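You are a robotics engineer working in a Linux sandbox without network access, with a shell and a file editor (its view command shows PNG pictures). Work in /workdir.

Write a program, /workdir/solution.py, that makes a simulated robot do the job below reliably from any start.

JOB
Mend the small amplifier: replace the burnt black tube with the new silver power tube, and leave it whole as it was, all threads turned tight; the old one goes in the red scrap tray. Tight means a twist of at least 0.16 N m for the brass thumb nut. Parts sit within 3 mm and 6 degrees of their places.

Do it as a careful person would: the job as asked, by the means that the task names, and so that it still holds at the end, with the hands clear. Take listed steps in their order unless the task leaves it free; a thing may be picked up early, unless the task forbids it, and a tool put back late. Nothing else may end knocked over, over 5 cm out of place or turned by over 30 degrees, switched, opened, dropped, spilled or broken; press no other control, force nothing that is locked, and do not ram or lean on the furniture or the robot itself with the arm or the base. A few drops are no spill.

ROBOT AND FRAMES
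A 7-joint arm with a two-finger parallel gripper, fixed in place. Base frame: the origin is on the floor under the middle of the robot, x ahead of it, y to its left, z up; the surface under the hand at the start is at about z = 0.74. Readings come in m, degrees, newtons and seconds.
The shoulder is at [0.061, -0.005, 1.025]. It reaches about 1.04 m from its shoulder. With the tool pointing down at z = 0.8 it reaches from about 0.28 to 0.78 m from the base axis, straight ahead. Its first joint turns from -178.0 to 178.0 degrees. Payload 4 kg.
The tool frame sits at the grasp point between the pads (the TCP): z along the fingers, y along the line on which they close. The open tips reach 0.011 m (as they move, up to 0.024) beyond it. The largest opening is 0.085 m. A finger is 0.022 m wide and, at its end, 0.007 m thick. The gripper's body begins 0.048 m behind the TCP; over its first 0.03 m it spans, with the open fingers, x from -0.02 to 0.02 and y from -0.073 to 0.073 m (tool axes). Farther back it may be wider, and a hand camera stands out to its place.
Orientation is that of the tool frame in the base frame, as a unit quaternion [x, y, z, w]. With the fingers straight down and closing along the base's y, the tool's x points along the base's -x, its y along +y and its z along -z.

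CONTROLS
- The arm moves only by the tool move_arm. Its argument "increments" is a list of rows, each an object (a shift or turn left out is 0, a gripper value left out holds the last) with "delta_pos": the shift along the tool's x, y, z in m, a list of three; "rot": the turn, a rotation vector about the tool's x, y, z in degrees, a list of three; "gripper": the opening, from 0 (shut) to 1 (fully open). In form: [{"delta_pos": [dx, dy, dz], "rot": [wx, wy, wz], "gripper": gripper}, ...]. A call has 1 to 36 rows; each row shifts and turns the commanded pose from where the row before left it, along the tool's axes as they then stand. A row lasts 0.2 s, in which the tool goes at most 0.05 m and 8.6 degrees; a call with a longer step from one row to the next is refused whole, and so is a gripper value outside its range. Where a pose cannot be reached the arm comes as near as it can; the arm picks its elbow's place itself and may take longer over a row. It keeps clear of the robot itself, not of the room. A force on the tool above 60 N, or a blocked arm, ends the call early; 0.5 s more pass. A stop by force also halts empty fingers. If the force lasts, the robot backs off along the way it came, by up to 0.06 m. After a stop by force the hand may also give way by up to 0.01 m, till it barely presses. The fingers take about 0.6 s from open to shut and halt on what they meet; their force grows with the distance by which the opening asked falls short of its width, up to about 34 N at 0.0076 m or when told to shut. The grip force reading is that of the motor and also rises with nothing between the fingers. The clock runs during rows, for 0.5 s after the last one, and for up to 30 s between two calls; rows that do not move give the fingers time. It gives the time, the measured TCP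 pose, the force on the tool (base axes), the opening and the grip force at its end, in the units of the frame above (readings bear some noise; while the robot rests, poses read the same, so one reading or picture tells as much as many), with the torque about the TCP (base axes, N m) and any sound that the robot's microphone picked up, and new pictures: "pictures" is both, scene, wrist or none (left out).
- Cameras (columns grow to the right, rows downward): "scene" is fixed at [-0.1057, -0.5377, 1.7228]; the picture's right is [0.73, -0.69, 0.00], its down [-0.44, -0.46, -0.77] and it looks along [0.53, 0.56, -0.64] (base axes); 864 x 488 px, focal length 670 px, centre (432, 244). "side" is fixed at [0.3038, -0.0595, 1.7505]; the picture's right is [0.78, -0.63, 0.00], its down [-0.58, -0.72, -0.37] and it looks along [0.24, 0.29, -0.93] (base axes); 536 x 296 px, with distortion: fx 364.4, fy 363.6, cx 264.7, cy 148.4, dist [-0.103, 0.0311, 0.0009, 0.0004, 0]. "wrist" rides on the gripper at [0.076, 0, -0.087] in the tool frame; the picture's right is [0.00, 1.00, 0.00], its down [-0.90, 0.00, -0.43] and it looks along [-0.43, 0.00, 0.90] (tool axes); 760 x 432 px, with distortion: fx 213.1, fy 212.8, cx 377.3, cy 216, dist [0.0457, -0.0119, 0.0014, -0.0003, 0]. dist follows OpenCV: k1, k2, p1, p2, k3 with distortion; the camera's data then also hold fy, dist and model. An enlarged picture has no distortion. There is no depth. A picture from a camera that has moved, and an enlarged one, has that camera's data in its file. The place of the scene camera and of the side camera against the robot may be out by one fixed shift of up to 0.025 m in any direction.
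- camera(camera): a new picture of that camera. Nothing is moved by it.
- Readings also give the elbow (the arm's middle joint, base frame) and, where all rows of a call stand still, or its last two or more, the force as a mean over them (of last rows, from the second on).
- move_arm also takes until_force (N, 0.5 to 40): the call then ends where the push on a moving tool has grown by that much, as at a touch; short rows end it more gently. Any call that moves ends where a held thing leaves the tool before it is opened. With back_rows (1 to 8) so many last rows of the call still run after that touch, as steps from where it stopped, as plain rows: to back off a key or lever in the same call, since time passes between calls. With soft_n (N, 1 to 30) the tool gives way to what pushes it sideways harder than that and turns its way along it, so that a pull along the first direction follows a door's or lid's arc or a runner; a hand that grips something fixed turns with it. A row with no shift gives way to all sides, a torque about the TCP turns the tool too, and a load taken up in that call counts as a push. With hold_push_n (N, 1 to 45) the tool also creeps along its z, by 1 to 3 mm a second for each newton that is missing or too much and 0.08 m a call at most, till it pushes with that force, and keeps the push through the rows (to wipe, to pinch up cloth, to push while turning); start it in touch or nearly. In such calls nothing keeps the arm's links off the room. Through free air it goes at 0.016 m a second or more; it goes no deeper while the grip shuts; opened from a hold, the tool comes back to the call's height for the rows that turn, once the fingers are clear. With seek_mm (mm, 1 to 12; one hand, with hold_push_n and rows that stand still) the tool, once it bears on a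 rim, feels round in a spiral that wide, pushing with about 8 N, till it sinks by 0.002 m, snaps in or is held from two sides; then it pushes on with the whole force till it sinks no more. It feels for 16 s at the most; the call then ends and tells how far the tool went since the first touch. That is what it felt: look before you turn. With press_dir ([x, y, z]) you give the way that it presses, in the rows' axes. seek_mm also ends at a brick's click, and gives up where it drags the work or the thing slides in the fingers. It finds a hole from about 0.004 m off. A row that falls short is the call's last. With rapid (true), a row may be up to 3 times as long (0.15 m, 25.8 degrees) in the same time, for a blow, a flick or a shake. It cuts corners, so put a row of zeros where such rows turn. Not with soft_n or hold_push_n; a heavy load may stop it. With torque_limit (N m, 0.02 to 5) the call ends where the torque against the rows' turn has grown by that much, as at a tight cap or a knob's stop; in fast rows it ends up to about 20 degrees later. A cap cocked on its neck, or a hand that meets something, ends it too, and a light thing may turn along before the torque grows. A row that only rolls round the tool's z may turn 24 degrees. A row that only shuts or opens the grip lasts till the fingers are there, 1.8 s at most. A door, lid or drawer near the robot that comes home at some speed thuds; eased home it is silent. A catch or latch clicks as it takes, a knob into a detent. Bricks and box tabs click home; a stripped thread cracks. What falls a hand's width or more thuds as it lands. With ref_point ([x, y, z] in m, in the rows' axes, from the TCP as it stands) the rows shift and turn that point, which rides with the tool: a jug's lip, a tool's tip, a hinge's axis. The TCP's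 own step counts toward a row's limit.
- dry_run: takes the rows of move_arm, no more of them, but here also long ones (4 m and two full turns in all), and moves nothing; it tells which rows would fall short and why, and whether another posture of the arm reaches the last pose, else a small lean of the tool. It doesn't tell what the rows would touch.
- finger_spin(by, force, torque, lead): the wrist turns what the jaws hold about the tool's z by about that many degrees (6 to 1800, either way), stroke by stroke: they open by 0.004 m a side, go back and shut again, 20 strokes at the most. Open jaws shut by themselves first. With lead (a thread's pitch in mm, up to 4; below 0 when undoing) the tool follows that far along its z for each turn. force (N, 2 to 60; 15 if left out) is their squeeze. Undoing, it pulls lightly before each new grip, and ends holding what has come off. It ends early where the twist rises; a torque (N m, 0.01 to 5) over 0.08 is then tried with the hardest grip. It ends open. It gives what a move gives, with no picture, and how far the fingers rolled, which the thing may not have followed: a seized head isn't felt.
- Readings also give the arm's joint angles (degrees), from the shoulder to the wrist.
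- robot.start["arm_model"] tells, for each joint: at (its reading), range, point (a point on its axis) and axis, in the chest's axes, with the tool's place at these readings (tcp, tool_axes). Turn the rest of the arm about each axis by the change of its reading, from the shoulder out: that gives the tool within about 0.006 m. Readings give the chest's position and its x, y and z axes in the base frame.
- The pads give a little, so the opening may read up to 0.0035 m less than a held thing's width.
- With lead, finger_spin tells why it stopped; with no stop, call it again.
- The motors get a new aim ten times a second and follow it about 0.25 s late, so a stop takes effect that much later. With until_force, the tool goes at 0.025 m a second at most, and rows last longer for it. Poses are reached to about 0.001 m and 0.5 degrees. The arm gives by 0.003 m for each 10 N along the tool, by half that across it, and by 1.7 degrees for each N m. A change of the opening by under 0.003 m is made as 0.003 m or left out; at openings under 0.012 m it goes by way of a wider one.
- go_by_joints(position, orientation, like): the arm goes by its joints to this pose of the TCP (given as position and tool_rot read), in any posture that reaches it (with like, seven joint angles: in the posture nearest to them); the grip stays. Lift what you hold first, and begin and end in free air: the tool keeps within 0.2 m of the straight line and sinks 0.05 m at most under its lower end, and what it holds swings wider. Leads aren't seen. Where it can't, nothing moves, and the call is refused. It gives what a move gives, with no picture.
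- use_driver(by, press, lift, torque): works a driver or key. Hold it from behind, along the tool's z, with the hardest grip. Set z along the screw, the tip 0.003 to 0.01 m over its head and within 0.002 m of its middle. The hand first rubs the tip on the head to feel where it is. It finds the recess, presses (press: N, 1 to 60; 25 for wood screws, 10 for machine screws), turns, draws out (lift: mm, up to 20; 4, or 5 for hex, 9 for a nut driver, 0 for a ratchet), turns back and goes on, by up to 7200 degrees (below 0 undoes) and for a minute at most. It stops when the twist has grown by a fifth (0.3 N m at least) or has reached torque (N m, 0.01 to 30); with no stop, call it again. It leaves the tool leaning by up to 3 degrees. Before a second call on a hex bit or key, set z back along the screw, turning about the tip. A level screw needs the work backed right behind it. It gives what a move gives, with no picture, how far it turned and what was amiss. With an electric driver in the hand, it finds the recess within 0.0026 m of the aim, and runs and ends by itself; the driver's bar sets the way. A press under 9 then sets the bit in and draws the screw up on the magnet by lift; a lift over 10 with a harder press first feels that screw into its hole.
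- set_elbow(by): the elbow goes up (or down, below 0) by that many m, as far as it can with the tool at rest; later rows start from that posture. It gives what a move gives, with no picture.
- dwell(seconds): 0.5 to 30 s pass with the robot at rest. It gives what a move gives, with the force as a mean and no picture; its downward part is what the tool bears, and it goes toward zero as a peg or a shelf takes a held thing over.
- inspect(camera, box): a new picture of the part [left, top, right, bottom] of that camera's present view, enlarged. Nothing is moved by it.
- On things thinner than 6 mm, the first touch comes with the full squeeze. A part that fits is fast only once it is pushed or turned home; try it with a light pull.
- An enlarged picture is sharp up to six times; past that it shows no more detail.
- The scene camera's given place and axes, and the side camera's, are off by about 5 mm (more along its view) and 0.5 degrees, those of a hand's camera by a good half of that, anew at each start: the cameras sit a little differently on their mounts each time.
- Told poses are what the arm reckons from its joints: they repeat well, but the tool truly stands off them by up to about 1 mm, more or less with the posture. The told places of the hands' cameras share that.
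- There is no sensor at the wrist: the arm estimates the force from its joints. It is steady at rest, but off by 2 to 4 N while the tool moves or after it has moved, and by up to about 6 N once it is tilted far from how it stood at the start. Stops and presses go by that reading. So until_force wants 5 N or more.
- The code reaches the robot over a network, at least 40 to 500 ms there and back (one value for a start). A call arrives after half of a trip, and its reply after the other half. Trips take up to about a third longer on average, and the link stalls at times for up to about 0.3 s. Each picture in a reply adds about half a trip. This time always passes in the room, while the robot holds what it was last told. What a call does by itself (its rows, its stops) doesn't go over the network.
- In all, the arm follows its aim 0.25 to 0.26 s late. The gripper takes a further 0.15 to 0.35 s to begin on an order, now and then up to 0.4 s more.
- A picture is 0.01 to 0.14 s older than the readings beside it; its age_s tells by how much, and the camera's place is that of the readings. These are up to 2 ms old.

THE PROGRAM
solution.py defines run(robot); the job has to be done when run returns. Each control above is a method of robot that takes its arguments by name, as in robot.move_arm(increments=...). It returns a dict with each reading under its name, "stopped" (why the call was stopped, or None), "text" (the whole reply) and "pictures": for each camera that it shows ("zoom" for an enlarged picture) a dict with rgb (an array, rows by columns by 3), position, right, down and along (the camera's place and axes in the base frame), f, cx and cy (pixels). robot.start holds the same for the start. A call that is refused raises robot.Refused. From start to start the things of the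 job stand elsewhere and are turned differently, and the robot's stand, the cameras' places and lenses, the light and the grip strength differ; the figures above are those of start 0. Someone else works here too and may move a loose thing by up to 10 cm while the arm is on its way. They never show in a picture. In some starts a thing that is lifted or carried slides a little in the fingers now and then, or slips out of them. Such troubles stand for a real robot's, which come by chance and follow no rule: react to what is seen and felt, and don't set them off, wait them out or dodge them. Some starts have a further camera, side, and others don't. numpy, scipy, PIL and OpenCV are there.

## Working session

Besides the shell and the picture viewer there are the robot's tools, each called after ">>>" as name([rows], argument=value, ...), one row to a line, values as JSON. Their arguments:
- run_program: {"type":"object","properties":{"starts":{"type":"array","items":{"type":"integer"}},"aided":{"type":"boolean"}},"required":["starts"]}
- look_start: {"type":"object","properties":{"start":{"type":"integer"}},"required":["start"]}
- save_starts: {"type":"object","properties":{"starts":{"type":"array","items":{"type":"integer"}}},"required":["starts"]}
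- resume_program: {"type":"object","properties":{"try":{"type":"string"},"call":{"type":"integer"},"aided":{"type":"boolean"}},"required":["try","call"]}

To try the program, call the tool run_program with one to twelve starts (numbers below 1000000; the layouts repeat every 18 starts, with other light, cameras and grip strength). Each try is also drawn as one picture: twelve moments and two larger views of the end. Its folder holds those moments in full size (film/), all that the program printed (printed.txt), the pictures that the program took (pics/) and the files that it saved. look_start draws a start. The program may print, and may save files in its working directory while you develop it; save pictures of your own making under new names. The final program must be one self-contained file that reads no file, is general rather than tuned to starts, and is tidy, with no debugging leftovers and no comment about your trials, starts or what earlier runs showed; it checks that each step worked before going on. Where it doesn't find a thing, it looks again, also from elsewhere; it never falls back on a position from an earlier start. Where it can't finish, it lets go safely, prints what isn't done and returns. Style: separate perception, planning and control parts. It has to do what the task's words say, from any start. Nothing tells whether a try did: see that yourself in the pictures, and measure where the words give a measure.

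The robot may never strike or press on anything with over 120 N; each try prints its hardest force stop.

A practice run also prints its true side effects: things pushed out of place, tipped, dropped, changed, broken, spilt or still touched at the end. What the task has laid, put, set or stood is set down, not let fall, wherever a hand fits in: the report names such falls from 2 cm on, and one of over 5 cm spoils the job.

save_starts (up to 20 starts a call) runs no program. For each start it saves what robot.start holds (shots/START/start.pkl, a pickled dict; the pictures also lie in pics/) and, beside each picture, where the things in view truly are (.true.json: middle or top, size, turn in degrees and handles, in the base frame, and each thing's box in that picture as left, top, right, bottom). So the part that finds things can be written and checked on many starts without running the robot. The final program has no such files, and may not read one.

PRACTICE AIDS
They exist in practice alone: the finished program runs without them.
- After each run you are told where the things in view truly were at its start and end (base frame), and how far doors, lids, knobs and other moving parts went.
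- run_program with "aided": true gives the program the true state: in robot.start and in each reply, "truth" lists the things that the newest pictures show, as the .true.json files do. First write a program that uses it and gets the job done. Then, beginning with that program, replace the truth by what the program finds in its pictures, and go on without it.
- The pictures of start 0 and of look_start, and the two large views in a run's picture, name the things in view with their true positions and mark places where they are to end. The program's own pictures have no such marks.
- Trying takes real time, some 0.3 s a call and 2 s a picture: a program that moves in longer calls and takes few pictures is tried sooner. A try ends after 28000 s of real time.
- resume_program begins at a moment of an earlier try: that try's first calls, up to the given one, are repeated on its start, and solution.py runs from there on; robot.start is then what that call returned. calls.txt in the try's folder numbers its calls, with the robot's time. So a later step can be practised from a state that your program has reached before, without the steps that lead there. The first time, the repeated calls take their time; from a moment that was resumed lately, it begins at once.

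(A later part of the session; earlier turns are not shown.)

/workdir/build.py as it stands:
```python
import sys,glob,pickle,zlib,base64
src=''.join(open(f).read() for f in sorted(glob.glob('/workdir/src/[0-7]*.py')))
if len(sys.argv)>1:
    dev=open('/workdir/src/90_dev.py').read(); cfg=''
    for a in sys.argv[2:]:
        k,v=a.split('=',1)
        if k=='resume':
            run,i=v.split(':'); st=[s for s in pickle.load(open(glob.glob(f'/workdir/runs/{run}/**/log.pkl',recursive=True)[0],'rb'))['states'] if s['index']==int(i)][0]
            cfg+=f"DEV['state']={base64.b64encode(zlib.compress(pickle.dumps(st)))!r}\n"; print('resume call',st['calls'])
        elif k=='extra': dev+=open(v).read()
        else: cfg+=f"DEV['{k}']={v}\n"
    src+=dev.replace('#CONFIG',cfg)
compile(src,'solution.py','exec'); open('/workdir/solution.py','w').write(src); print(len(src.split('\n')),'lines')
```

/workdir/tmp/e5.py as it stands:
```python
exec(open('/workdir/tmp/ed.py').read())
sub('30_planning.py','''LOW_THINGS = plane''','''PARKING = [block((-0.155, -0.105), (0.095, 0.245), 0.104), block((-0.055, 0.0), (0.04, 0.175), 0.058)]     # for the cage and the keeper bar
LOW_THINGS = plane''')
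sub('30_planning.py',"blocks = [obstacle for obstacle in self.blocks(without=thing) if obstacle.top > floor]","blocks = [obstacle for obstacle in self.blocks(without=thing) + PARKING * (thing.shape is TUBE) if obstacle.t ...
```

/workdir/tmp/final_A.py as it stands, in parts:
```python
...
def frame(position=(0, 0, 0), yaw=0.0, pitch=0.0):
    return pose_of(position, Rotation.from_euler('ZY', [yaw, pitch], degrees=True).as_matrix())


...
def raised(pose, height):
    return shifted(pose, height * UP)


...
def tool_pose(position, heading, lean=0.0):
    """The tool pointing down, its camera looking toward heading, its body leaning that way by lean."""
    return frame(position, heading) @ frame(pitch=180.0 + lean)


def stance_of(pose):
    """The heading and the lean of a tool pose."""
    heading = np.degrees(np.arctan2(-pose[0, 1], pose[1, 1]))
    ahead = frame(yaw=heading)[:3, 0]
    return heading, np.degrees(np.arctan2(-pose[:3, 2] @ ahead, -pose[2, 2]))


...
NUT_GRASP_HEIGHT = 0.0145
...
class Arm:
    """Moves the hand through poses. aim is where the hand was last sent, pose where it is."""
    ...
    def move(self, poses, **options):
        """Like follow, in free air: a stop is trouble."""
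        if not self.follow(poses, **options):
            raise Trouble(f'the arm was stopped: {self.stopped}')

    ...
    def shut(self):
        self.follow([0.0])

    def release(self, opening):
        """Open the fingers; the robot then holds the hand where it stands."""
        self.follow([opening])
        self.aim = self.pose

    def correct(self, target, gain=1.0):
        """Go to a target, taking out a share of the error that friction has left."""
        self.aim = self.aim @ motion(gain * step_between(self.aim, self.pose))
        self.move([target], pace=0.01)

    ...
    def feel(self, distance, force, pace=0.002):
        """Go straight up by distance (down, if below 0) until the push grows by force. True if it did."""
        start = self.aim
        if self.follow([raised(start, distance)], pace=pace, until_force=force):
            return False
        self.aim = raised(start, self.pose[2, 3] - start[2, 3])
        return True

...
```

>>> run_program(starts=[68,69,70,71,72,73,74,75,76], aided=false)

```text
start 68: the program ran to its end; ended at 885 s after 443 calls; force stops 0; side effects: none; picture: runs/027_start68/film.png
truly, at the start (base frame, m): tube cage middle [0.501, -0.465, 0.843], turned -135.0 degrees; silver power tube middle [0.265, -0.477, 0.762], turned -4.0 degrees; brass thumb nut middle [0.542, -0.424, 0.895], turned -135.0 degrees; brass thumb nut middle [0.46, -0.506, 0.895], turned -135.0 degrees; scrap top [0.336, -0.63, 0.751], turned -125.0 degrees
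truly, at the end (base frame, m): tube cage middle [0.5, -0.466, 0.843], turned -135.0 degrees; silver power tube middle [0.482, -0.484, 0.84], turned -130.0 degrees; brass thumb nut middle [0.541, -0.424, 0.895], turned -122.0 degrees; brass thumb nut middle [0.459, -0.506, 0.895], turned -122.0 degrees; burnt black tube middle [0.337, -0.629, 0.766], turned -28.0 degrees; scrap top [0.336, -0.63, 0.751], turned -125.0 degrees; amplifier chassis middle [0.516, -0.481, 0.823], turned -135.0 degrees; blue job board middle [0.486, -0.465, 0.75], turned -135.0 degrees; red scrap tray middle [0.336, -0.63, 0.762], turned -125.0 degrees; fretboard oil bottle middle [0.695, -0.235, 0.78], turned -135.0 degrees; fret wax bottle middle [0.642, -0.182, 0.766], turned -135.0 degrees; amplifier leaflet middle [0.684, -0.663, 0.873], turned -135.0 degrees; string cleaner bottle middle [0.745, -0.285, 0.782], turned -135.0 degrees
The amplifier is mended.

start 69: the program ran to its end; ended at 943 s after 441 calls; force stops 0; side effects: none; picture: runs/027_start69/film.png
truly, at the start (base frame, m): tube cage middle [0.683, 0.025, 0.843], turned -90.0 degrees; silver power tube middle [0.661, -0.19, 0.763], turned -49.0 degrees; brass thumb nut middle [0.683, 0.083, 0.895], turned -90.0 degrees; brass thumb nut middle [0.683, -0.033, 0.895], turned -90.0 degrees; scrap top [0.743, -0.185, 0.751], turned -90.0 degrees; amplifier chassis middle [0.706, 0.025, 0.823], turned -90.0 degrees; blue job board middle [0.673, 0.015, 0.75], turned -90.0 degrees
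truly, at the end (base frame, m): tube cage middle [0.684, 0.024, 0.843], turned -90.0 degrees; silver power tube middle [0.683, -0.001, 0.84], turned -57.0 degrees; brass thumb nut middle [0.683, 0.083, 0.895], turned -74.0 degrees; brass thumb nut middle [0.683, -0.033, 0.895], turned -82.0 degrees; burnt black tube middle [0.751, -0.183, 0.767], turned 5.0 degrees; scrap top [0.744, -0.185, 0.751], turned -90.0 degrees; amplifier chassis middle [0.706, 0.025, 0.823], turned -90.0 degrees; blue job board middle [0.674, 0.015, 0.75], turned -90.0 degrees; red scrap tray middle [0.744, -0.185, 0.762], turned -90.0 degrees; fretboard oil bottle middle [0.658, 0.325, 0.78], turned -90.0 degrees; fret wax bottle middle [0.583, 0.325, 0.766], turned -90.0 degrees; amplifier leaflet middle [0.953, 0.015, 0.873], turned -90.0 degrees; string cleaner bottle middle [0.728, 0.325, 0.782], turned -90.0 degrees
The amplifier is mended.

start 70: the program ran to its end; ended at 854 s after 433 calls; force stops 0; side effects: none; picture: runs/027_start70/film.png
truly, at the start (base frame, m): tube cage middle [0.633, -0.025, 0.843], turned -90.0 degrees; silver power tube middle [0.472, -0.224, 0.763], turned 117.0 degrees; brass thumb nut middle [0.633, 0.033, 0.895], turned -90.0 degrees; brass thumb nut middle [0.633, -0.083, 0.895], turned -90.0 degrees; scrap top [0.633, -0.258, 0.751], turned -34.0 degrees; red scrap tray middle [0.633, -0.258, 0.762], turned -34.0 degrees; wooden care kit middle [0.598, -0.45, 0.755], turned -90.0 degrees
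truly, at the end (base frame, m): tube cage middle [0.633, -0.025, 0.843], turned -90.0 degrees; silver power tube middle [0.633, -0.051, 0.84], turned -109.0 degrees; brass thumb nut middle [0.633, 0.033, 0.895], turned -78.0 degrees; brass thumb nut middle [0.633, -0.083, 0.895], turned -82.0 degrees; burnt black tube middle [0.629, -0.26, 0.766], turned -132.0 degrees; scrap top [0.633, -0.258, 0.751], turned -34.0 degrees; amplifier chassis middle [0.655, -0.025, 0.823], turned -90.0 degrees; blue job board middle [0.623, -0.035, 0.75], turned -90.0 degrees; red scrap tray middle [0.633, -0.258, 0.762], turned -34.0 degrees; fretboard oil bottle middle [0.608, 0.275, 0.78], turned -90.0 degrees; fret wax bottle middle [0.533, 0.275, 0.766], turned -90.0 degrees; amplifier leaflet middle [0.903, -0.035, 0.873], turned -90.0 degrees; string cleaner bottle middle [0.678, 0.275, 0.782], turned -90.0 degrees
The amplifier is mended.

start 71: the program ran to its end; ended at 906 s after 448 calls; force stops 0; side effects: none; picture: runs/027_start71/film.png
truly, at the start (base frame, m): tube cage middle [0.633, 0.075, 0.843], turned -90.0 degrees; silver power tube middle [0.532, 0.059, 0.763], turned -46.0 degrees; brass thumb nut middle [0.633, 0.133, 0.895], turned -90.0 degrees; brass thumb nut middle [0.633, 0.017, 0.895], turned -90.0 degrees; scrap top [0.625, -0.141, 0.751], turned 91.0 degrees
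truly, at the end (base frame, m): tube cage middle [0.634, 0.075, 0.843], turned -90.0 degrees; silver power tube middle [0.633, 0.049, 0.84], turned -54.0 degrees; brass thumb nut middle [0.633, 0.133, 0.895], turned -72.0 degrees; brass thumb nut middle [0.633, 0.017, 0.895], turned -75.0 degrees; burnt black tube middle [0.625, -0.138, 0.767], turned 164.0 degrees; scrap top [0.625, -0.141, 0.751], turned 91.0 degrees; amplifier chassis middle [0.655, 0.075, 0.823], turned -90.0 degrees; blue job board middle [0.623, 0.065, 0.75], turned -90.0 degrees; red scrap tray middle [0.625, -0.141, 0.762], turned 91.0 degrees; fretboard oil bottle middle [0.608, 0.375, 0.78], turned -90.0 degrees; fret wax bottle middle [0.533, 0.375, 0.766], turned -90.0 degrees; amplifier leaflet middle [0.903, 0.065, 0.873], turned -90.0 degrees; string cleaner bottle middle [0.678, 0.375, 0.782], turned -90.0 degrees
The amplifier is mended.

start 72: the program ran to its end; ended at 880 s after 433 calls; force stops 0; side effects: none; picture: runs/027_start72/film.png
truly, at the start (base frame, m): tube cage middle [0.583, 0.225, 0.843], turned -90.0 degrees; silver power tube middle [0.455, -0.024, 0.763], turned 160.0 degrees; brass thumb nut middle [0.583, 0.283, 0.895], turned -90.0 degrees; brass thumb nut middle [0.583, 0.167, 0.895], turned -90.0 degrees; scrap top [0.443, 0.16, 0.751], turned 134.0 degrees; red scrap tray middle [0.443, 0.16, 0.762], turned 134.0 degrees; amplifier chassis middle [0.606, 0.225, 0.823], turned -90.0 degrees
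truly, at the end (base frame, m): tube cage middle [0.583, 0.225, 0.843], turned -90.0 degrees; silver power tube middle [0.583, 0.2, 0.84], turned -111.0 degrees; brass thumb nut middle [0.583, 0.284, 0.895], turned -80.0 degrees; brass thumb nut middle [0.583, 0.168, 0.895], turned -80.0 degrees; burnt black tube middle [0.451, 0.174, 0.767], turned 48.0 degrees; scrap top [0.443, 0.16, 0.751], turned 134.0 degrees; amplifier chassis middle [0.605, 0.225, 0.823], turned -90.0 degrees; red scrap tray middle [0.443, 0.16, 0.762], turned 134.0 degrees; blue job board middle [0.573, 0.215, 0.75], turned -90.0 degrees; fretboard oil bottle middle [0.558, 0.525, 0.78], turned -90.0 degrees; fret wax bottle middle [0.483, 0.525, 0.766], turned -90.0 degrees; amplifier leaflet middle [0.853, 0.215, 0.873], turned -90.0 degrees; string cleaner bottle middle [0.628, 0.525, 0.782], turned -90.0 degrees
The amplifier is mended.

start 73: the program ran to its end; ended at 887 s after 440 calls; force stops 0; side effects: none; picture: runs/027_start73/film.png
truly, at the start (base frame, m): tube cage middle [0.571, 0.395, 0.843], turned -45.0 degrees; silver power tube middle [0.692, 0.183, 0.763], turned -141.0 degrees; brass thumb nut middle [0.53, 0.436, 0.895], turned -45.0 degrees; brass thumb nut middle [0.612, 0.354, 0.895], turned -45.0 degrees; scrap top [0.762, 0.288, 0.751], turned -45.0 degrees
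truly, at the end (base frame, m): tube cage middle [0.572, 0.395, 0.843], turned -45.0 degrees; silver power tube middle [0.589, 0.376, 0.84], turned -35.0 degrees; brass thumb nut middle [0.53, 0.436, 0.895], turned -38.0 degrees; brass thumb nut middle [0.612, 0.354, 0.895], turned -29.0 degrees; burnt black tube middle [0.76, 0.292, 0.767], turned 51.0 degrees; scrap top [0.762, 0.289, 0.751], turned -45.0 degrees; amplifier chassis middle [0.587, 0.411, 0.823], turned -45.0 degrees; blue job board middle [0.571, 0.381, 0.75], turned -45.0 degrees; red scrap tray middle [0.762, 0.289, 0.762], turned -45.0 degrees; fretboard oil bottle middle [0.342, 0.589, 0.78], turned -45.0 degrees; fret wax bottle middle [0.288, 0.536, 0.766], turned -45.0 degrees; amplifier leaflet middle [0.769, 0.578, 0.873], turned -45.0 degrees; string cleaner bottle middle [0.391, 0.639, 0.782], turned -45.0 degrees
The amplifier is mended.

start 74: the program ran to its end; ended at 914 s after 438 calls; force stops 0; side effects: none; picture: runs/027_start74/film.png
truly, at the start (base frame, m): tube cage middle [0.633, 0.025, 0.843], turned -90.0 degrees; silver power tube middle [0.506, -0.151, 0.762], turned 155.0 degrees; brass thumb nut middle [0.633, 0.083, 0.895], turned -90.0 degrees; brass thumb nut middle [0.633, -0.033, 0.895], turned -90.0 degrees; scrap top [0.62, -0.2, 0.752], turned 109.0 degrees
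truly, at the end (base frame, m): tube cage middle [0.633, 0.026, 0.843], turned -90.0 degrees; silver power tube middle [0.633, -0.001, 0.84], turned -104.0 degrees; brass thumb nut middle [0.633, 0.083, 0.895], turned -73.0 degrees; brass thumb nut middle [0.633, -0.033, 0.895], turned -80.0 degrees; burnt black tube middle [0.638, -0.19, 0.766], turned 18.0 degrees; scrap top [0.621, -0.2, 0.752], turned 109.0 degrees; amplifier chassis middle [0.655, 0.025, 0.823], turned -90.0 degrees; blue job board middle [0.623, 0.015, 0.75], turned -90.0 degrees; red scrap tray middle [0.621, -0.2, 0.763], turned 109.0 degrees; fretboard oil bottle middle [0.608, 0.325, 0.78], turned -90.0 degrees; fret wax bottle middle [0.533, 0.325, 0.766], turned -90.0 degrees; amplifier leaflet middle [0.903, 0.015, 0.873], turned -90.0 degrees; string cleaner bottle middle [0.678, 0.325, 0.782], turned -90.0 degrees
The amplifier is mended.

start 75: the program ran to its end; ended at 922 s after 442 calls; force stops 0; side effects: none; picture: runs/027_start75/film.png
truly, at the start (base frame, m): tube cage middle [0.465, 0.359, 0.843], turned -45.0 degrees; silver power tube middle [0.435, 0.152, 0.761], turned -36.0 degrees; brass thumb nut middle [0.424, 0.4, 0.895], turned -45.0 degrees; brass thumb nut middle [0.506, 0.318, 0.895], turned -45.0 degrees; scrap top [0.656, 0.253, 0.751], turned -45.0 degrees; amplifier chassis middle [0.481, 0.375, 0.823], turned -45.0 degrees; blue job board middle [0.465, 0.345, 0.75], turned -45.0 degrees
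truly, at the end (base frame, m): tube cage middle [0.463, 0.36, 0.843], turned -45.0 degrees; silver power tube middle [0.483, 0.341, 0.84], turned -30.0 degrees; brass thumb nut middle [0.424, 0.4, 0.895], turned -35.0 degrees; brass thumb nut middle [0.506, 0.318, 0.895], turned -40.0 degrees; burnt black tube middle [0.656, 0.256, 0.767], turned -146.0 degrees; scrap top [0.656, 0.254, 0.751], turned -45.0 degrees; amplifier chassis middle [0.48, 0.375, 0.823], turned -45.0 degrees; blue job board middle [0.465, 0.345, 0.75], turned -45.0 degrees; red scrap tray middle [0.656, 0.254, 0.762], turned -45.0 degrees; fretboard oil bottle middle [0.235, 0.554, 0.78], turned -45.0 degrees; fret wax bottle middle [0.182, 0.501, 0.766], turned -45.0 degrees; amplifier leaflet middle [0.663, 0.543, 0.873], turned -45.0 degrees; string cleaner bottle middle [0.285, 0.603, 0.782], turned -45.0 degrees
The amplifier is mended.

start 76: the program ran to its end; ended at 893 s after 429 calls; force stops 0; side effects: none; picture: runs/027_start76/film.png
truly, at the start (base frame, m): tube cage middle [0.536, -0.43, 0.843], turned -135.0 degrees; silver power tube middle [0.441, -0.352, 0.763], turned -123.0 degrees; brass thumb nut middle [0.577, -0.389, 0.895], turned -135.0 degrees; brass thumb nut middle [0.495, -0.471, 0.895], turned -135.0 degrees; scrap top [0.349, -0.581, 0.751], turned 29.0 degrees
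truly, at the end (base frame, m): tube cage middle [0.537, -0.431, 0.843], turned -135.0 degrees; silver power tube middle [0.518, -0.448, 0.84], turned -115.0 degrees; brass thumb nut middle [0.577, -0.389, 0.895], turned -119.0 degrees; brass thumb nut middle [0.495, -0.471, 0.895], turned -127.0 degrees; burnt black tube middle [0.353, -0.582, 0.767], turned -57.0 degrees; scrap top [0.35, -0.581, 0.751], turned 29.0 degrees; amplifier chassis middle [0.552, -0.446, 0.823], turned -135.0 degrees; blue job board middle [0.522, -0.43, 0.75], turned -135.0 degrees; red scrap tray middle [0.35, -0.581, 0.762], turned 29.0 degrees; fretboard oil bottle middle [0.73, -0.2, 0.78], turned -135.0 degrees; fret wax bottle middle [0.677, -0.147, 0.766], turned -135.0 degrees; amplifier leaflet middle [0.72, -0.628, 0.873], turned -135.0 degrees; string cleaner bottle middle [0.78, -0.249, 0.782], turned -135.0 degrees
The amplifier is mended.
```

```bash
cd /workdir; ls -la exp | head -40; grep -l -i 'torque' exp/* ; grep -rh -i 'torque asked' runs/02[0-5]*/printed.txt | cut -c1-330 | head -8; cat src/90_dev.py | head -130
```

```text
total 56
drwxr-xr-x  2 agent agent 4096 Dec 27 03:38 .
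drwxr-xr-x 11 agent agent 4096 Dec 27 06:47 ..
-rw-r--r--  1 agent agent 1731 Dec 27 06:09 drop.py
-rw-r--r--  1 agent agent 1058 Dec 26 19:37 e1.py
-rw-r--r--  1 agent agent 2391 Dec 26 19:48 e2.py
-rw-r--r--  1 agent agent 2207 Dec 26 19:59 e3.py
-rw-r--r--  1 agent agent 5326 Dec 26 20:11 e4.py
-rw-r--r--  1 agent agent 1561 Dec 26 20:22 e5.py
-rw-r--r--  1 agent agent 2374 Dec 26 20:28 e6.py
-rw-r--r--  1 agent agent 5600 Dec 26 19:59 lib.py
-rw-r--r--  1 agent agent 1429 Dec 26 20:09 vis.py
-rw-r--r--  1 agent agent  505 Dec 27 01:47 watch.py
exp/e4.py
exp/e5.py
exp/e6.py
exp/lib.py
  [381] finger_sp 0 {'by': 720, 'torque': 0.27} t=766 p=[  0.3 -57.8 168.4] h=114.2 l=-0.3 w=35.3 F=[-0.4 -0.9 -0.5] Tz=0.05 j=[-57  53 -14  46  11  80 -64] STOP the twist at the wrist rose to the torque asked for 
  [452] finger_sp 0 {'by': 720, 'torque': 0.27} t=918 p=[ -0.4  58.6 168.6] h=117.3 l=0.0 w=36.4 F=[ 0.8 -1.1  0.6] Tz=-0.05 j=[-46  53 -14  48  11  79 -71] STOP the twist at the wrist rose to the torque asked for 
  [364] finger_sp 0 {'by': 720, 'torque': 0.27} t=740 p=[  0.2 -57.1 168.4] h=110.1 l=-0.0 w=35.1 F=[ 0.2  0.9 -0.2] Tz=0.05 j=[-12  43  -8  67   6  69 -66] STOP the twist at the wrist rose to the torque asked for 
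  [435] finger_sp 0 {'by': 720, 'torque': 0.27} t=897 p=[ -1.1  58.4 168. ] h=116.1 l=0.2 w=35.1 F=[ 0.6 -0.3  1.3] Tz=-0.09 j=[-12  45 -31  68  23  71 -83] STOP the twist at the wrist rose to the torque asked for 
  [361] finger_sp 0 {'by': 720, 'torque': 0.27} t=743 p=[  0.1 -56.8 168.5] h=113.2 l=-0.1 w=35.3 F=[-0.1 -0.5 -1.8] Tz=-0.14 j=[-14  43 -12  67   9  70 -64] STOP the twist at the wrist rose to the torque asked for 
  [432] finger_sp 0 {'by': 720, 'torque': 0.27} t=900 p=[ -0.3  58.7 168.1] h=115.6 l=-0.1 w=36.4 F=[-1.2 -0.3 -1.2] Tz=-0.12 j=[ -1  42  -8  69   6  69 -72] STOP the twist at the wrist rose to the torque asked for 
  [367] finger_sp 0 {'by': 720, 'torque': 0.27} t=804 p=[  0.1 -58.3 168.5] h=109.9 l=-0.2 w=35.2 F=[ 2.  -1.5 -0.9] Tz=0.0 j=[ 27  56 -16  42  13  83 -63] STOP the twist at the wrist rose to the torque asked for 
  [457] finger_sp 0 {'by': 720, 'torque': 0.27} t=993 p=[ -0.4  57.9 168.1] h=111.6 l=-0.4 w=35.2 F=[ 0.3 -0.4 -0.3] Tz=0.07 j=[ 36  53 -17  48  13  79 -73] STOP the twist at the wrist rose to the torque asked for 


# ---------------- development only ----------------
import pickle, time, base64, zlib, traceback
np.set_printoptions(precision=1, suppress=True, linewidth=250)
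DEV = dict(stop_after=99, state=None, truth=True)
#CONFIG
LOG = dict(events=[], calls=0, pics=0, job=None, truth=[], clock=0)
SHAPES = {s.name: s for s in (NUT, CAGE, KEEPER, TRAY, STAND, TUBE, STUD, LID)}

def _loc(p):
    L = LOG['job'].layout
    q = L.local(p) if L.amplifier is not None else p
    return q
def _fmt(p):
    q = _loc(p); return f"{q[:3, 3] * 1000} yaw {yaw_of(q):.1f} el {np.degrees(np.arcsin(np.clip(q[2, 0], -1, 1))):.1f}"

def _watch(truth):
    j = LOG['job']; seen = LOG.setdefault('seen', {}); tool = j.arm.pose
    for t in truth:
        if 'centre' not in t: continue
        c = np.array(t['centre']); inhand = spot(np.linalg.inv(tool), *c)
        if j.held and TN[j.held.shape.name] in t['name'] and np.linalg.norm(inhand) < 0.07 and ('cage' in t['name']) == (j.held.shape is CAGE) and ('keeper' in t['name']) == (j.held.shape is KEEPER):
            last = LOG.get('inhand')
            if last and last[0] is j.held and 0.0025 < np.linalg.norm(inhand - last[1]) < 0.03 and LOG['calls'] - last[2] < 12:
                print('    !!SLIDE', t['name'], (inhand - last[1]) * 1000, 'now', inhand * 1000, 'tilt', t.get('tilt'), 'yaw', t['yaw']); LOG.setdefault('notes', []).append(f"slide {j.held.name}@{LOG['calls']}")
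            LOG['inhand'] = (j.held, inhand, LOG['calls']); seen.pop(t['name'], None)
        else:
            old = seen.setdefault(t['name'], [])
            if old and 'nut' not in t['name'] and not ('silver' in t['name'] and abs(c[2] - 0.84) < 0.002) and len(old) >= (2 if 'silver' in t['name'] and LOG['step'] > 7 else 1) and min(np.linalg.norm(c - o) for o in old) > 0.015:
                print('    !!MOVED', t['name'], _loc(frame(c))[:3, 3] * 1000, 'was', [_loc(frame(o))[:3, 3] * 1000 for o in old]); LOG.setdefault('notes', []).append(f"moved {t['name'][-10:]}@{LOG['calls']}")
            old[:] = [o for o in old if np.linalg.norm(c - o) > 0.015] + [c]
    if not j.held: LOG['inhand'] = None

class Spy:
    def __init__(s, r): s.r = r; s.start = r.start; s.Refused = r.Refused
    def __getattr__(s, name):
        def call(**kw):
            LOG['calls'] += 1
            rep = getattr(s.r, name)(**kw)
            LOG['clock'] = rep.get('clock', LOG['clock'])
            if 'truth' in rep and name in ('inspect', 'camera'): LOG['truth'] = rep['truth']; _watch(rep['truth'])
            if name in ('inspect', 'camera'):
                for d in rep['pictures'].values(): d['n'] = LOG['calls']
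            else:
                p = pose_of(rep['position'], Rotation.from_quat(rep['tool_rot']).as_matrix()); q = _loc(p); h, l = stance_of(q)
                o = {k: v for k, v in kw.items() if k in ('until_force', 'torque', 'by')}
                print(f"  [{LOG['calls']}] {name[:9]} {len(kw.get('increments', []))} {o or ''} t={rep['clock']:.0f} p={q[:3, 3] * 1000} h={h:.1f} l={l:.1f} w={rep['gripper_width'] * 1000:.1f} F={np.array(rep['force'])} Tz={rep['wrist_torque'][2]} j={np.array(rep['joint angles']).astype(int)}",
                      ('STOP ' + str(rep['stopped'])[:110]) if rep['stopped'] else '', ('HEARD ' + str(rep['heard'])) if rep.get('heard') else '')
                for l in rep['text'].split('\n'):
                    if name != 'set_elbow' and ('short' in l or 'reach' in l or 'left' in l or 'slip' in l): print('      TEXT', l[:300])
                if rep.get('heard'): LOG.setdefault('notes', []).append(f"{str(rep['heard'])[:20]}@{LOG['calls']}")
                if name == 'finger_spin': print('      ', rep['text'].split('\n')[0][:300], [l[:200] for l in rep['text'].split('\n') if 'roll' in l])
            return rep
        return call

_pinit = HandPicture.__init__
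def _init(self, data, tool, mount, opening):
    _pinit(self, data, tool, mount, opening); self.n = data.get('n', 0); self.mount = mount; self.opening = opening
HandPicture.__init__ = _init
TN = {'nut': 'nut', 'cage': 'cage', 'keeper bar': 'keeper', 'tube': 'tube', 'scrap tray': 'scrap tray', 'cage with its nuts': 'cage'}
def _truth(shape, pose):
    c = spot(pose, *np.mean(shape.bounds, axis=0)) if shape.bounds else spot(pose, 0, 0, 0.096 - NUT_TOP)
    T = [t for t in LOG['truth'] if shape.name in TN and TN[shape.name] in t['name'] and 'centre' in t and not (shape.name == 'tube' and 'cage' in t['name'])]
    if not T: return ''
    t = min(T, key=lambda t: np.linalg.norm(t['centre'] - c))
    return f" TRUE d={_loc(frame(c))[:3, 3] * 1000 - _loc(frame(t['centre']))[:3, 3] * 1000} yaw {t['yaw']} tilt {t.get('tilt')}"
def _wrap(name):
    f = globals()[name]
    def g(picture, shape, *a, **k):
        t0 = time.process_time(); pose, score = f(picture, shape, *a, **k)
        extra = f" moved {step_between(a[0], pose) * [1e3, 1e3, 1e3, 1, 1, 1]}" if name != 'find_around' else ''
        print(f"    <{picture.n}> {name} {shape.name} s={score:.2f} " + ('' if pose is None else _fmt(pose) + extra + _truth(shape, pose)) + f" cpu {time.process_time() - t0:.1f}")
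        LOG['events'].append(dict(f=name, n=picture.n, shape=shape.name, args=[x for x in a if not callable(x)], pose=pose, score=score, mount=picture.mount, opening=picture.opening,
                                  truth=LOG['truth'], amp=LOG['job'].layout.amplifier, tool=LOG['job'].arm.pose, step=LOG.get('step')))
        return pose, score
    globals()[name] = g
for _n in ('find_near', 'find_around', 'find_in_fingers', 'find_perched'): _wrap(_n)
_cal = calibrate
def calibrate(s, m0, a):
    m, A, miss = _cal(s, m0, a); print('    calib', len(s), step_between(m0, m) * [1e3, 1e3, 1e3, 10, 10, 10], A[:3, 3] * 1000, round(yaw_of(A), 2), 'miss', round(miss * 1000, 2)); return m, A, miss
_gb = dome_brightness
def dome_brightness(p, t):
    b = _gb(p, t); print('    brightness', b); return b

_cs = covered_share
def covered_share(p, t):
    b = _cs(p, t); print(f'    <{p.n}> covered', round(b, 2)); return b

def _state(j):
    T = j.layout.things
    return dict(mount=j.camera.mount, amp=j.layout.amplifier, things=[(t.name, t.pose) for t in T], last=[t.last_pose for t in T], mounted=[T.index(t) for t in j.mounted], aim=j.arm.aim,
                plain={k: v for k, v in vars(j).items() if k in ('burnt_side', 'grip')}, held=T.index(j.held) if j.held else None)
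def _restore(j, s):
    T = j.layout.things; j.camera.mount, j.layout.amplifier = s['mount'], s['amp']; vars(j).update(s['plain']); j.arm.aim = s['aim']
    for t, (n, p) in zip(T, s['things']): t.name, t.pose = n, p
    for t, p in zip(T, s['last']): t.last_pose = p
    if s['index'] > 10: j.tubes[j.burnt_side] = j.new_tube
    j.mounted = {T[i] for i in s['mounted']}; j.held = None if s['held'] is None else T[s['held']]

def run(robot):
    spy = Spy(robot); first = 0; st = DEV['state'] and pickle.loads(zlib.decompress(base64.b64decode(DEV['state'])))
    if st:
        spy.start = dict(st['start']); spy.start.update(robot.dwell(seconds=0.5)); spy.start['pictures'] = {'wrist': robot.camera(camera='wrist')['pictures']['wrist']}
        LOG['calls'] = st['calls'] + 2; first = st['index']
    job = LOG['job'] = Job(spy); states = []; summary = []
    if st: _restore(job, st)
    keep = {k: spy.start[k] for k in ('arm_model', 'chest position', 'chest axes')}
    try:
        for index, (title, step) in list(enumerate(job.steps()))[first:]:
            if index > DEV['stop_after']: break
            print(f"== {index} {title} (after call {LOG['calls']})"); LOG['step'] = index
            states.append(dict(_state(job), index=index, calls=LOG['calls'], start=keep))
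            def counted(step=step):
                try: step()
                except Trouble as t: summary.append(f"{index}:{str(t)[:70]}"); raise
            if not job.attempt(title, counted): summary.append('GAVE UP'); break
        else: summary.append('FINISHED')
        states.append(dict(_state(job), index=index, calls=LOG['calls'], start=keep))
    except Exception:
        traceback.print_exc(file=__import__('sys').stdout); summary.append('CRASH')
    finally:
        pickle.dump(dict(events=LOG['events'], states=states), open('log.pkl', 'wb'))
    print('\n' * 40 + ' ' * 3000); print('SUMMARY', summary, LOG.get('notes', ''), 't', LOG['clock'], 'calls', LOG['calls'], 'burnt', job.burnt_side)
```

View /workdir/runs/026_start64/film.png

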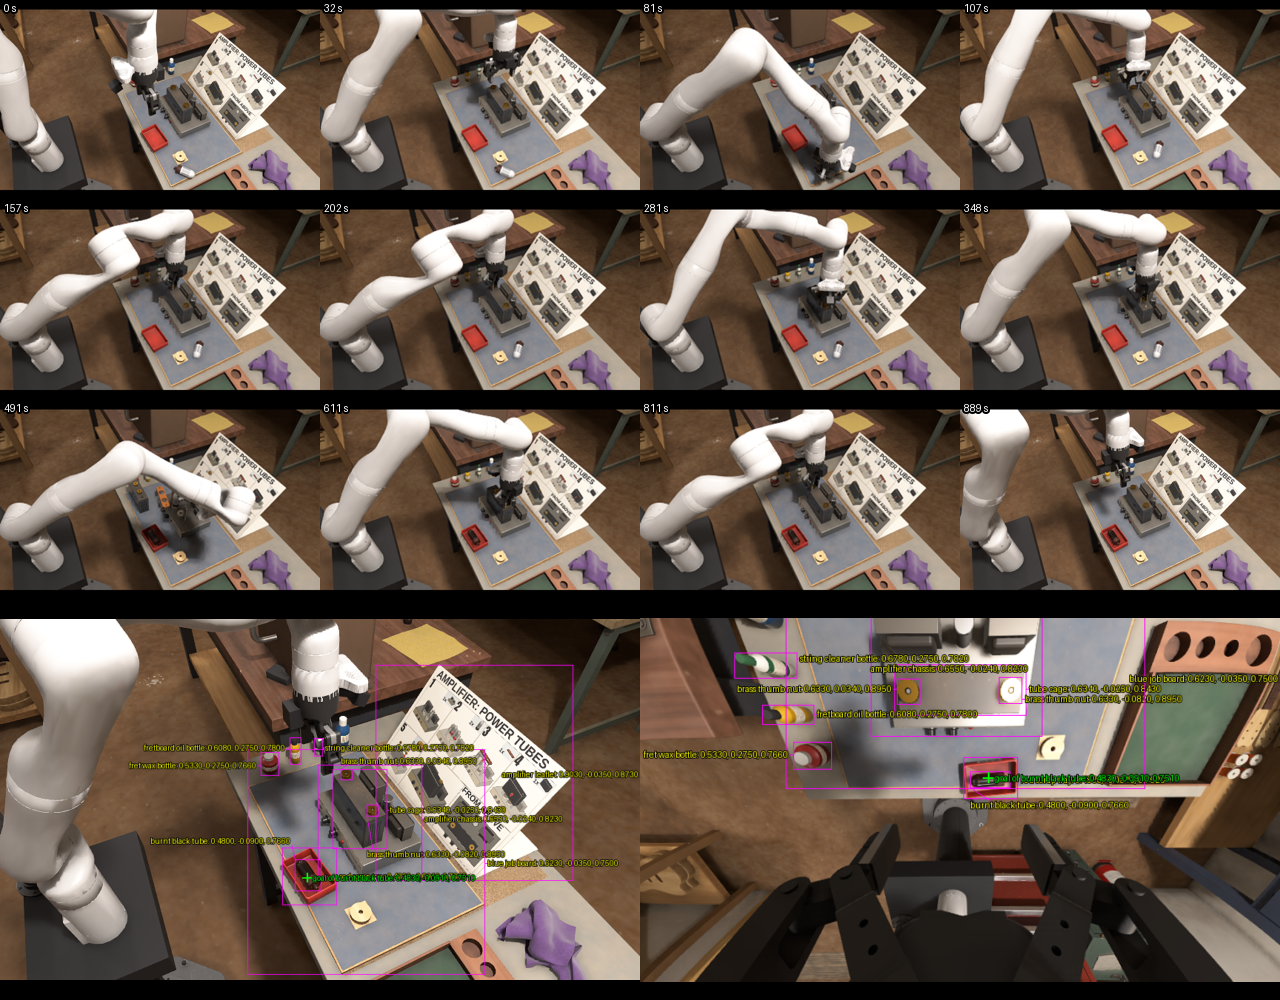

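```bash
cd /workdir; cat > exp/tight.py <<'EOF'


def run(robot):
    np.set_printoptions(precision=3, suppress=True)
    arm = Arm(robot)
    def nuts():
        return [t for t in robot.camera(camera='wrist')['truth'] if 'nut' in t['name'] and 'centre' in t]
    for nut in nuts():
        c = np.array(nut['centre'])
        def yaw():
            return min(nuts(), key=lambda t: np.linalg.norm(t['centre'] - c))['yaw']
        heading = stance_of(arm.pose)[0]
        target = tool_pose(c + (0, 0, 0.006 + NUT_GRASP_HEIGHT), heading)
        arm.move([0.036, raised(target, 0.06), raised(target, 0.02)], pace=0.02)
        arm.correct(raised(target, 0.018)); arm.feel(-0.018, 9, 0.005); arm.correct(target)
        print('nut', c, 'yaw', yaw())
        for goal in (0.17, 0.22, 0.3):
            arm.shut()
            zero = robot.dwell(seconds=1)['wrist_torque'][2]; seen = []
            for i in range(25):
                arm.move([arm.aim @ frame(yaw=0.6)])
                seen.append(round(robot.dwell(seconds=0.5)['wrist_torque'][2] - zero, 2))
                if abs(seen[-1]) >= goal: break
            arm.release(0.036)
            print('  goal', goal, 'zero', zero, 'torques', seen, 'yaw after', yaw())
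        arm.move([raised(arm.aim, 0.06)])
EOF
cat tmp/final_A.py exp/tight.py > solution.py; tail -2 runs/026_start60/calls.txt runs/027_start73/calls.txt runs/027_start76/calls.txt
```

```text
tail: option used in invalid context -- 2
```

>>> resume_program(try="026_start60", call=432, aided=true)

```text
start 60: the program ran to its end; ended at 1045 s after 227 calls; force stops 0; side effects: none; picture: runs/028_start60/film.png
truly, at the start (base frame, m): tube cage middle [0.533, -0.125, 0.843], turned -90.0 degrees; silver power tube middle [0.365, -0.324, 0.763], turned 78.0 degrees; brass thumb nut middle [0.533, -0.067, 0.895], turned -90.0 degrees; brass thumb nut middle [0.533, -0.183, 0.895], turned -90.0 degrees; scrap top [0.593, -0.335, 0.751], turned -90.0 degrees; red scrap tray middle [0.593, -0.335, 0.762], turned -90.0 degrees; amplifier chassis middle [0.555, -0.125, 0.823], turned -90.0 degrees; blue job board middle [0.523, -0.135, 0.75], turned -90.0 degrees
truly, at the end (base frame, m): tube cage middle [0.533, -0.125, 0.843], turned -90.0 degrees; silver power tube middle [0.533, -0.151, 0.84], turned -104.0 degrees; brass thumb nut middle [0.533, -0.067, 0.895], turned -95.0 degrees; brass thumb nut middle [0.533, -0.183, 0.895], turned -87.0 degrees; burnt black tube middle [0.59, -0.332, 0.766], turned 173.0 degrees; scrap top [0.593, -0.335, 0.751], turned -90.0 degrees; amplifier chassis middle [0.556, -0.125, 0.823], turned -90.0 degrees; blue job board middle [0.523, -0.135, 0.75], turned -90.0 degrees; red scrap tray middle [0.593, -0.335, 0.762], turned -90.0 degrees; amplifier leaflet middle [0.803, -0.135, 0.873], turned -90.0 degrees; string cleaner bottle middle [0.578, 0.175, 0.782], turned -90.0 degrees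; guitar polish bottle middle [0.653, 0.175, 0.79], turned -90.0 degrees; wooden care kit middle [0.498, -0.55, 0.755], turned -90.0 degrees
nut [ 0.533 -0.067  0.895] yaw -88.0
  goal 0.17 zero 0.12 torques [0.24] yaw after -88.0
  goal 0.22 zero 0.19 torques [0.05, -0.02, 0.14, 0.09, 0.1, 0.02, 0.08, 0.08, 0.15, 0.01, -0.04, 0.03, -0.18, -0.14, -0.2, -0.05, -0.04, -0.02, -0.08, 0.09, 0.12, 0.15, 0.11, 0.07, 0.1] yaw after -89.0
  goal 0.3 zero 0.2 torques [0.18, 0.24, 0.21, 0.18, 0.06, 0.22, 0.23, 0.05, 0.09, 0.23, 0.05, 0.04, 0.03, 0.12, 0.26, 0.33] yaw after -95.0
nut [ 0.533 -0.183  0.895] yaw -74.0
  goal 0.17 zero 0.18 torques [0.1, 0.1, 0.19] yaw after -74.0
  goal 0.22 zero 0.4 torques [-0.15, 0.08, -0.06, -0.03, -0.13, -0.01, -0.14, 0.0, -0.09, -0.07, 0.06, -0.05, 0.03, -0.03, -0.05, 0.07, 0.07, 0.1, 0.09, 0.13, -0.09, 0.17, 0.15, 0.04, 0.17] yaw after -82.0
  goal 0.3 zero 0.43 torques [0.06, -0.02, 0.01, 0.0, -0.06, -0.04, -0.18, -0.09, -0.16, -0.09, -0.11, -0.23, -0.09, -0.03, -0.07, -0.1, -0.07, -0.19, -0.13, -0.09, -0.26, -0.24, -0.2, -0.03, -0.07] yaw after -87.0
```

```bash
cd /workdir; python3 build.py; cmp solution.py tmp/final_A.py && echo restored; cat exp/e5.py exp/e6.py; ls runs | head -20
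```

```text
1844 lines
restored
def run(robot):
    import time
    a = Arm(robot); T = robot.start['truth']; K = Kin(robot.start)
    cage = find(T, 'tube cage')[0]; C = np.array(cage['centre']); yaw = cage['yaw'] + 90
    cp, cR = a.p.copy(), a.R.copy()
    def go(p, R=None, extra=0, **kw):
        nonlocal cp, cR
        R = cR if R is None else R; p = np.array(p, float)
        a.p, a.R = cp, cR
        rows = a.rows(p, R, kw.pop('step', 0.04), kw.pop('turn', 8)) + [{}] * extra
        r = robot.move_arm(increments=rows, **kw); a.last = r; a.sync()
        cp, cR = p, R
        print(f"t={r['clock']} cmd={np.round((p - C) * 1000, 1)} err={np.round((a.p - p) * 1000, 2)} deg={np.round(np.degrees(Rot.from_matrix(a.R @ R.T).as_rotvec()), 2)} F={r['force']} T={r['wrist_torque']} j={r['joint angles']}", r['stopped'] or '')
        if r['stopped']: print(r['text'])
    P = np.array([C[0], C[1], 0.96])
    go(P + [0, 0, 0.04], down(yaw - 90))
    go(P); go(P, extra=3); go(P, extra=8)
    for d in ([1, 0, 0], [0, 1, 0]):
        for k in (1, 2, 3, 4, 2, 0):
            go(P + np.array(d) * 0.0003 * k)
    go(P - [0, 0, 0.01], step=0.002); go(P - [0, 0, 0.02], step=0.002, until_force=6)
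    go(P)
    print(robot.dry_run(increments=[{'delta_pos': [0, 0, -0.5]}, {'rot': [0, 0, 200]}])['text'])
    print(robot.dry_run(increments=[{'delta_pos': [0, 0, -0.02]}, {'rot': [0, 0, 50]}]))
    for h in (-180, -270):
        go(P, down(yaw + h), turn=23.9)
    t = time.process_time(); x = np.random.rand(500, 500)
    for i in range(20): x @ x
    print('cpu', time.process_time() - t)
def run(robot):
    import io, contextlib
    a = Arm(robot); T = robot.start['truth']; K = Kin(robot.start)
    cage = find(T, 'tube cage')[0]; C = np.array(cage['centre']); yaw = cage['yaw'] + 90
    N = [np.array(t['centre']) for t in find(T, 'brass thumb nut')]
    R = down(yaw - 180); p = np.array([C[0], C[1], 1.0])
    az = np.arctan2(C[1], C[0])
    q, e = K.ik(p, R, [az, 0.6, 0, 1.3, 0, 1.2, 0])
    r = robot.go_by_joints(position=p.tolist(), orientation=Rot.from_matrix(R).as_quat().tolist(), like=np.degrees(q).tolist())
    a.take(r, 'joints')
    def nut(i):
        r = robot.camera(camera='wrist')
        t = min(find(r['truth'], 'brass thumb nut'), key=lambda t: np.linalg.norm(np.array(t['centre']) - N[i]))
        return t['centre'][2], t['yaw'], t['tilt']
    def turn(d, n=1, **kw):
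        r = robot.move_arm(increments=[{'rot': [0, 0, d / n]}] * n, **kw); a.last = r; a.sync()
        h = np.degrees(np.arctan2(-a.R[1, 0], -a.R[0, 0])) % 360
        return f"{h:.1f}:{r['wrist_torque'][2]}" + (' STOP' if r['stopped'] else '') + (' ' + r['heard'] if 'heard' in r else '')
    def quiet(f, *x, **k):
        with contextlib.redirect_stdout(io.StringIO()): return f(*x, **k)
    n = N[0]
    quiet(a.go, [n[0], n[1], 0.95], R, grip=0.035); quiet(a.go, [n[0], n[1], 0.935], R)
    print('free', [turn(d) for d in (-3, -3, -3, 3, 3, 3)])
    quiet(a.go, [n[0], n[1], 0.9155], R); quiet(a.jaw, 0)
    print('undo', [turn(-2) for _ in range(8)], nut(0))
    print('undo', [turn(-8) for _ in range(5)], nut(0))
    print('do', [turn(8) for _ in range(4)], nut(0))
    for k in range(5):
        print('do', [turn(3) for _ in range(5)], nut(0), a.last['gripper_width'])
    quiet(a.jaw, 0.035); print('open', a.last['wrist_torque'], nut(0))
    quiet(a.go, [n[0], n[1], 0.95], R)
    n = N[1]
    quiet(a.go, [n[0], n[1], 0.95], R); quiet(a.go, [n[0], n[1], 0.9155], R, step=0.02); quiet(a.jaw, 0)
    print('undo', turn(-90, 6), nut(1))
    print('limit', turn(120, 30, torque_limit=0.25), nut(1))
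    print('undo', turn(-90, 6), nut(1))
    r = robot.finger_spin(by=360, force=30, torque=0.25, lead=1.0); a.take(r, 'spin'); print(r['stopped'], nut(1))
    quiet(a.go, [n[0], n[1], 0.95])
    quiet(a.go, [C[0], C[1], 0.95], grip=0.02); r = quiet(a.go, [C[0], C[1], 0.90], step=0.002, until_force=6); print(r["text"])
    quiet(a.go, [C[0], C[1], 0.95])
002_start3
003_start0
004_start0
005_start0
006_start0
007_start2
007_start4
007_start5
007_start7
008_start3
008_start7
009_start0
009_start1
009_start15
009_start3
009_start6
009_start9
010_start0
010_start1
010_start6
```

```bash
cd /workdir; for r in runs/00[1-7]*; do echo "== $r"; grep -i -h 'spin\|twist\|torque\|roll' $r/printed.txt 2>/dev/null | cut -c1-260 | head -14; done; grep -h -A1 'finger_sp' runs/025*/printed.txt | cut -c1-420 | head -8
```

```text
== runs/002_start3
== runs/003_start0
[17] spin t=88.6 p=[0.5833, 0.2829, 0.9165] q=[-0.337, 0.941, 0.006, 0.001] F=[0.1, -1.2, 0.3] T=[0.4, -0.06, -0.05] w=0.0356 gf=0.2 j=[5.5, 55.8, -56.7, 62.4, 43.8, 81.4, 165.6] stop=None ['mean force: [0.05, -1.35, 0.27]', 'fingers rolled: -760.0', 'strokes:
[20] spin t=159.3 p=[0.5826, 0.2823, 0.9183] q=[-0.251, 0.968, 0.003, -0.004] F=[0.9, -1.3, 1.2] T=[0.29, 0.12, 0.01] w=0.0356 gf=0.0 j=[8.7, 52.6, -46.7, 61.6, 35.5, 79.3, 159.8] stop=None ['mean force: [0.75, -1.34, 1.13]', 'fingers rolled: -710.0', 'strokes
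[23] spin t=228.9 p=[0.5828, 0.2824, 0.9249] q=[-0.249, 0.968, -0.005, -0.007] F=[0.7, -2.3, 0.2] T=[0.59, 0.15, -0.21] w=0.0241 gf=33.8 j=[10.4, 51.7, -43.8, 60.3, 33.6, 80.3, 160.8] stop=it has come off its thread and is still held ['fingers rolled: -720.0',
== runs/004_start0
== runs/005_start0
dict_keys(['stopped', 'text', 'clock', 'position', 'tool_rot', 'force', 'wrist_torque', 'gripper_width', 'grasp_force', 'joint angles', 'elbow', 'chest position', 'chest axes', '4.98 times; it has an f, cx and cy of its own', 'truth', 'pictures', 'arm_model'])
== runs/006_start0
[98] turn t=393.2 p=[0.5832, 0.2827, 0.9346] q=[0.794, 0.608, 0.001, -0.003] F=[0.7, -1.9, 0.0] T=[0.37, 0.18, -0.12] w=0.0 gf=27.0 j=[18.2, 45.9, -22.0, 61.0, 15.8, 75.7, 37.0] stop=stopped in row 5: the torque grew by the amount asked; the c []
stopped in row 5: the torque grew by the amount asked; the commanded pose is now the measured one
[100] spin t=395.5 p=[0.5833, 0.2825, 0.9344] q=[0.794, 0.608, 0.001, -0.003] F=[0.8, -2.2, 0.1] T=[0.42, 0.19, -0.12] w=0.0 gf=27.2 j=[18.1, 45.9, -22.1, 61.0, 15.8, 75.7, 37.1] stop=the jaws are shut, and hold nothing ['fingers rolled: 0.0', 'strokes: 0']
wrist_torque: [0.42, 0.19, -0.12]
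fingers rolled: 0.0
[123] turn t=438.5 p=[0.5825, 0.167, 0.9271] q=[0.457, 0.889, 0.0, 0.002] F=[0.4, -0.4, 0.9] T=[0.27, 0.0, -0.06] w=0.023 gf=34.2 j=[-12.0, 54.6, -67.7, 73.4, 49.8, 82.4, 74.1] stop=stopped in row 2: the torque grew by the amount asked; the c []
stopped in row 2: the torque grew by the amount asked; the commanded pose is now the measured one
[125] spin t=487.8 p=[0.5824, 0.1676, 0.929] q=[0.889, -0.458, 0.004, -0.002] F=[1.3, -1.4, 1.2] T=[0.3, 0.12, -0.04] w=0.0353 gf=0.0 j=[22.3, 37.4, 8.2, 75.3, -5.3, 67.2, -68.2] stop=None ['fingers rolled: 720.0', 'strokes: 5']
wrist_torque: [0.3, 0.12, -0.04]
fingers rolled: 720.0
== runs/007_start2
== runs/007_start4
== runs/007_start5
== runs/007_start7
  [473] finger_sp 0 {'by': 720, 'torque': 0.27} t=921 p=[ -0.2 -57.4 168.6] h=112.0 l=-0.5 w=35.3 F=[ 1.1 -1.7 -0.4] Tz=0.01 j=[ 13  45 -42  74  30  71 -80] STOP the twist at the wrist rose to the torque asked for 
       clock: 920.7 ['fingers rolled: 194.0']
--
  [545] finger_sp 0 {'by': 720, 'torque': 0.27} t=1075 p=[ -0.5  58.9 168.3] h=115.7 l=-0.1 w=35.3 F=[-0.1 -0.3 -0.8] Tz=-0.01 j=[ 26  43 -39  76  27  69 -87] STOP the twist at the wrist rose to the torque asked for 
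       clock: 1074.9 ['fingers rolled: 194.0']
--
  [462] finger_sp 0 {'by': 720, 'torque': 0.27} t=927 p=[ -0.2 -58.2 169.3] h=108.5 l=-0.2 w=35.1 F=[-0.5  0.2 -0.8] Tz=-0.02 j=[ 23  33 -17  86  10  61 -70] STOP the twist at the wrist rose to the torque asked for 
       clock: 926.7 ['fingers rolled: 200.0']
```

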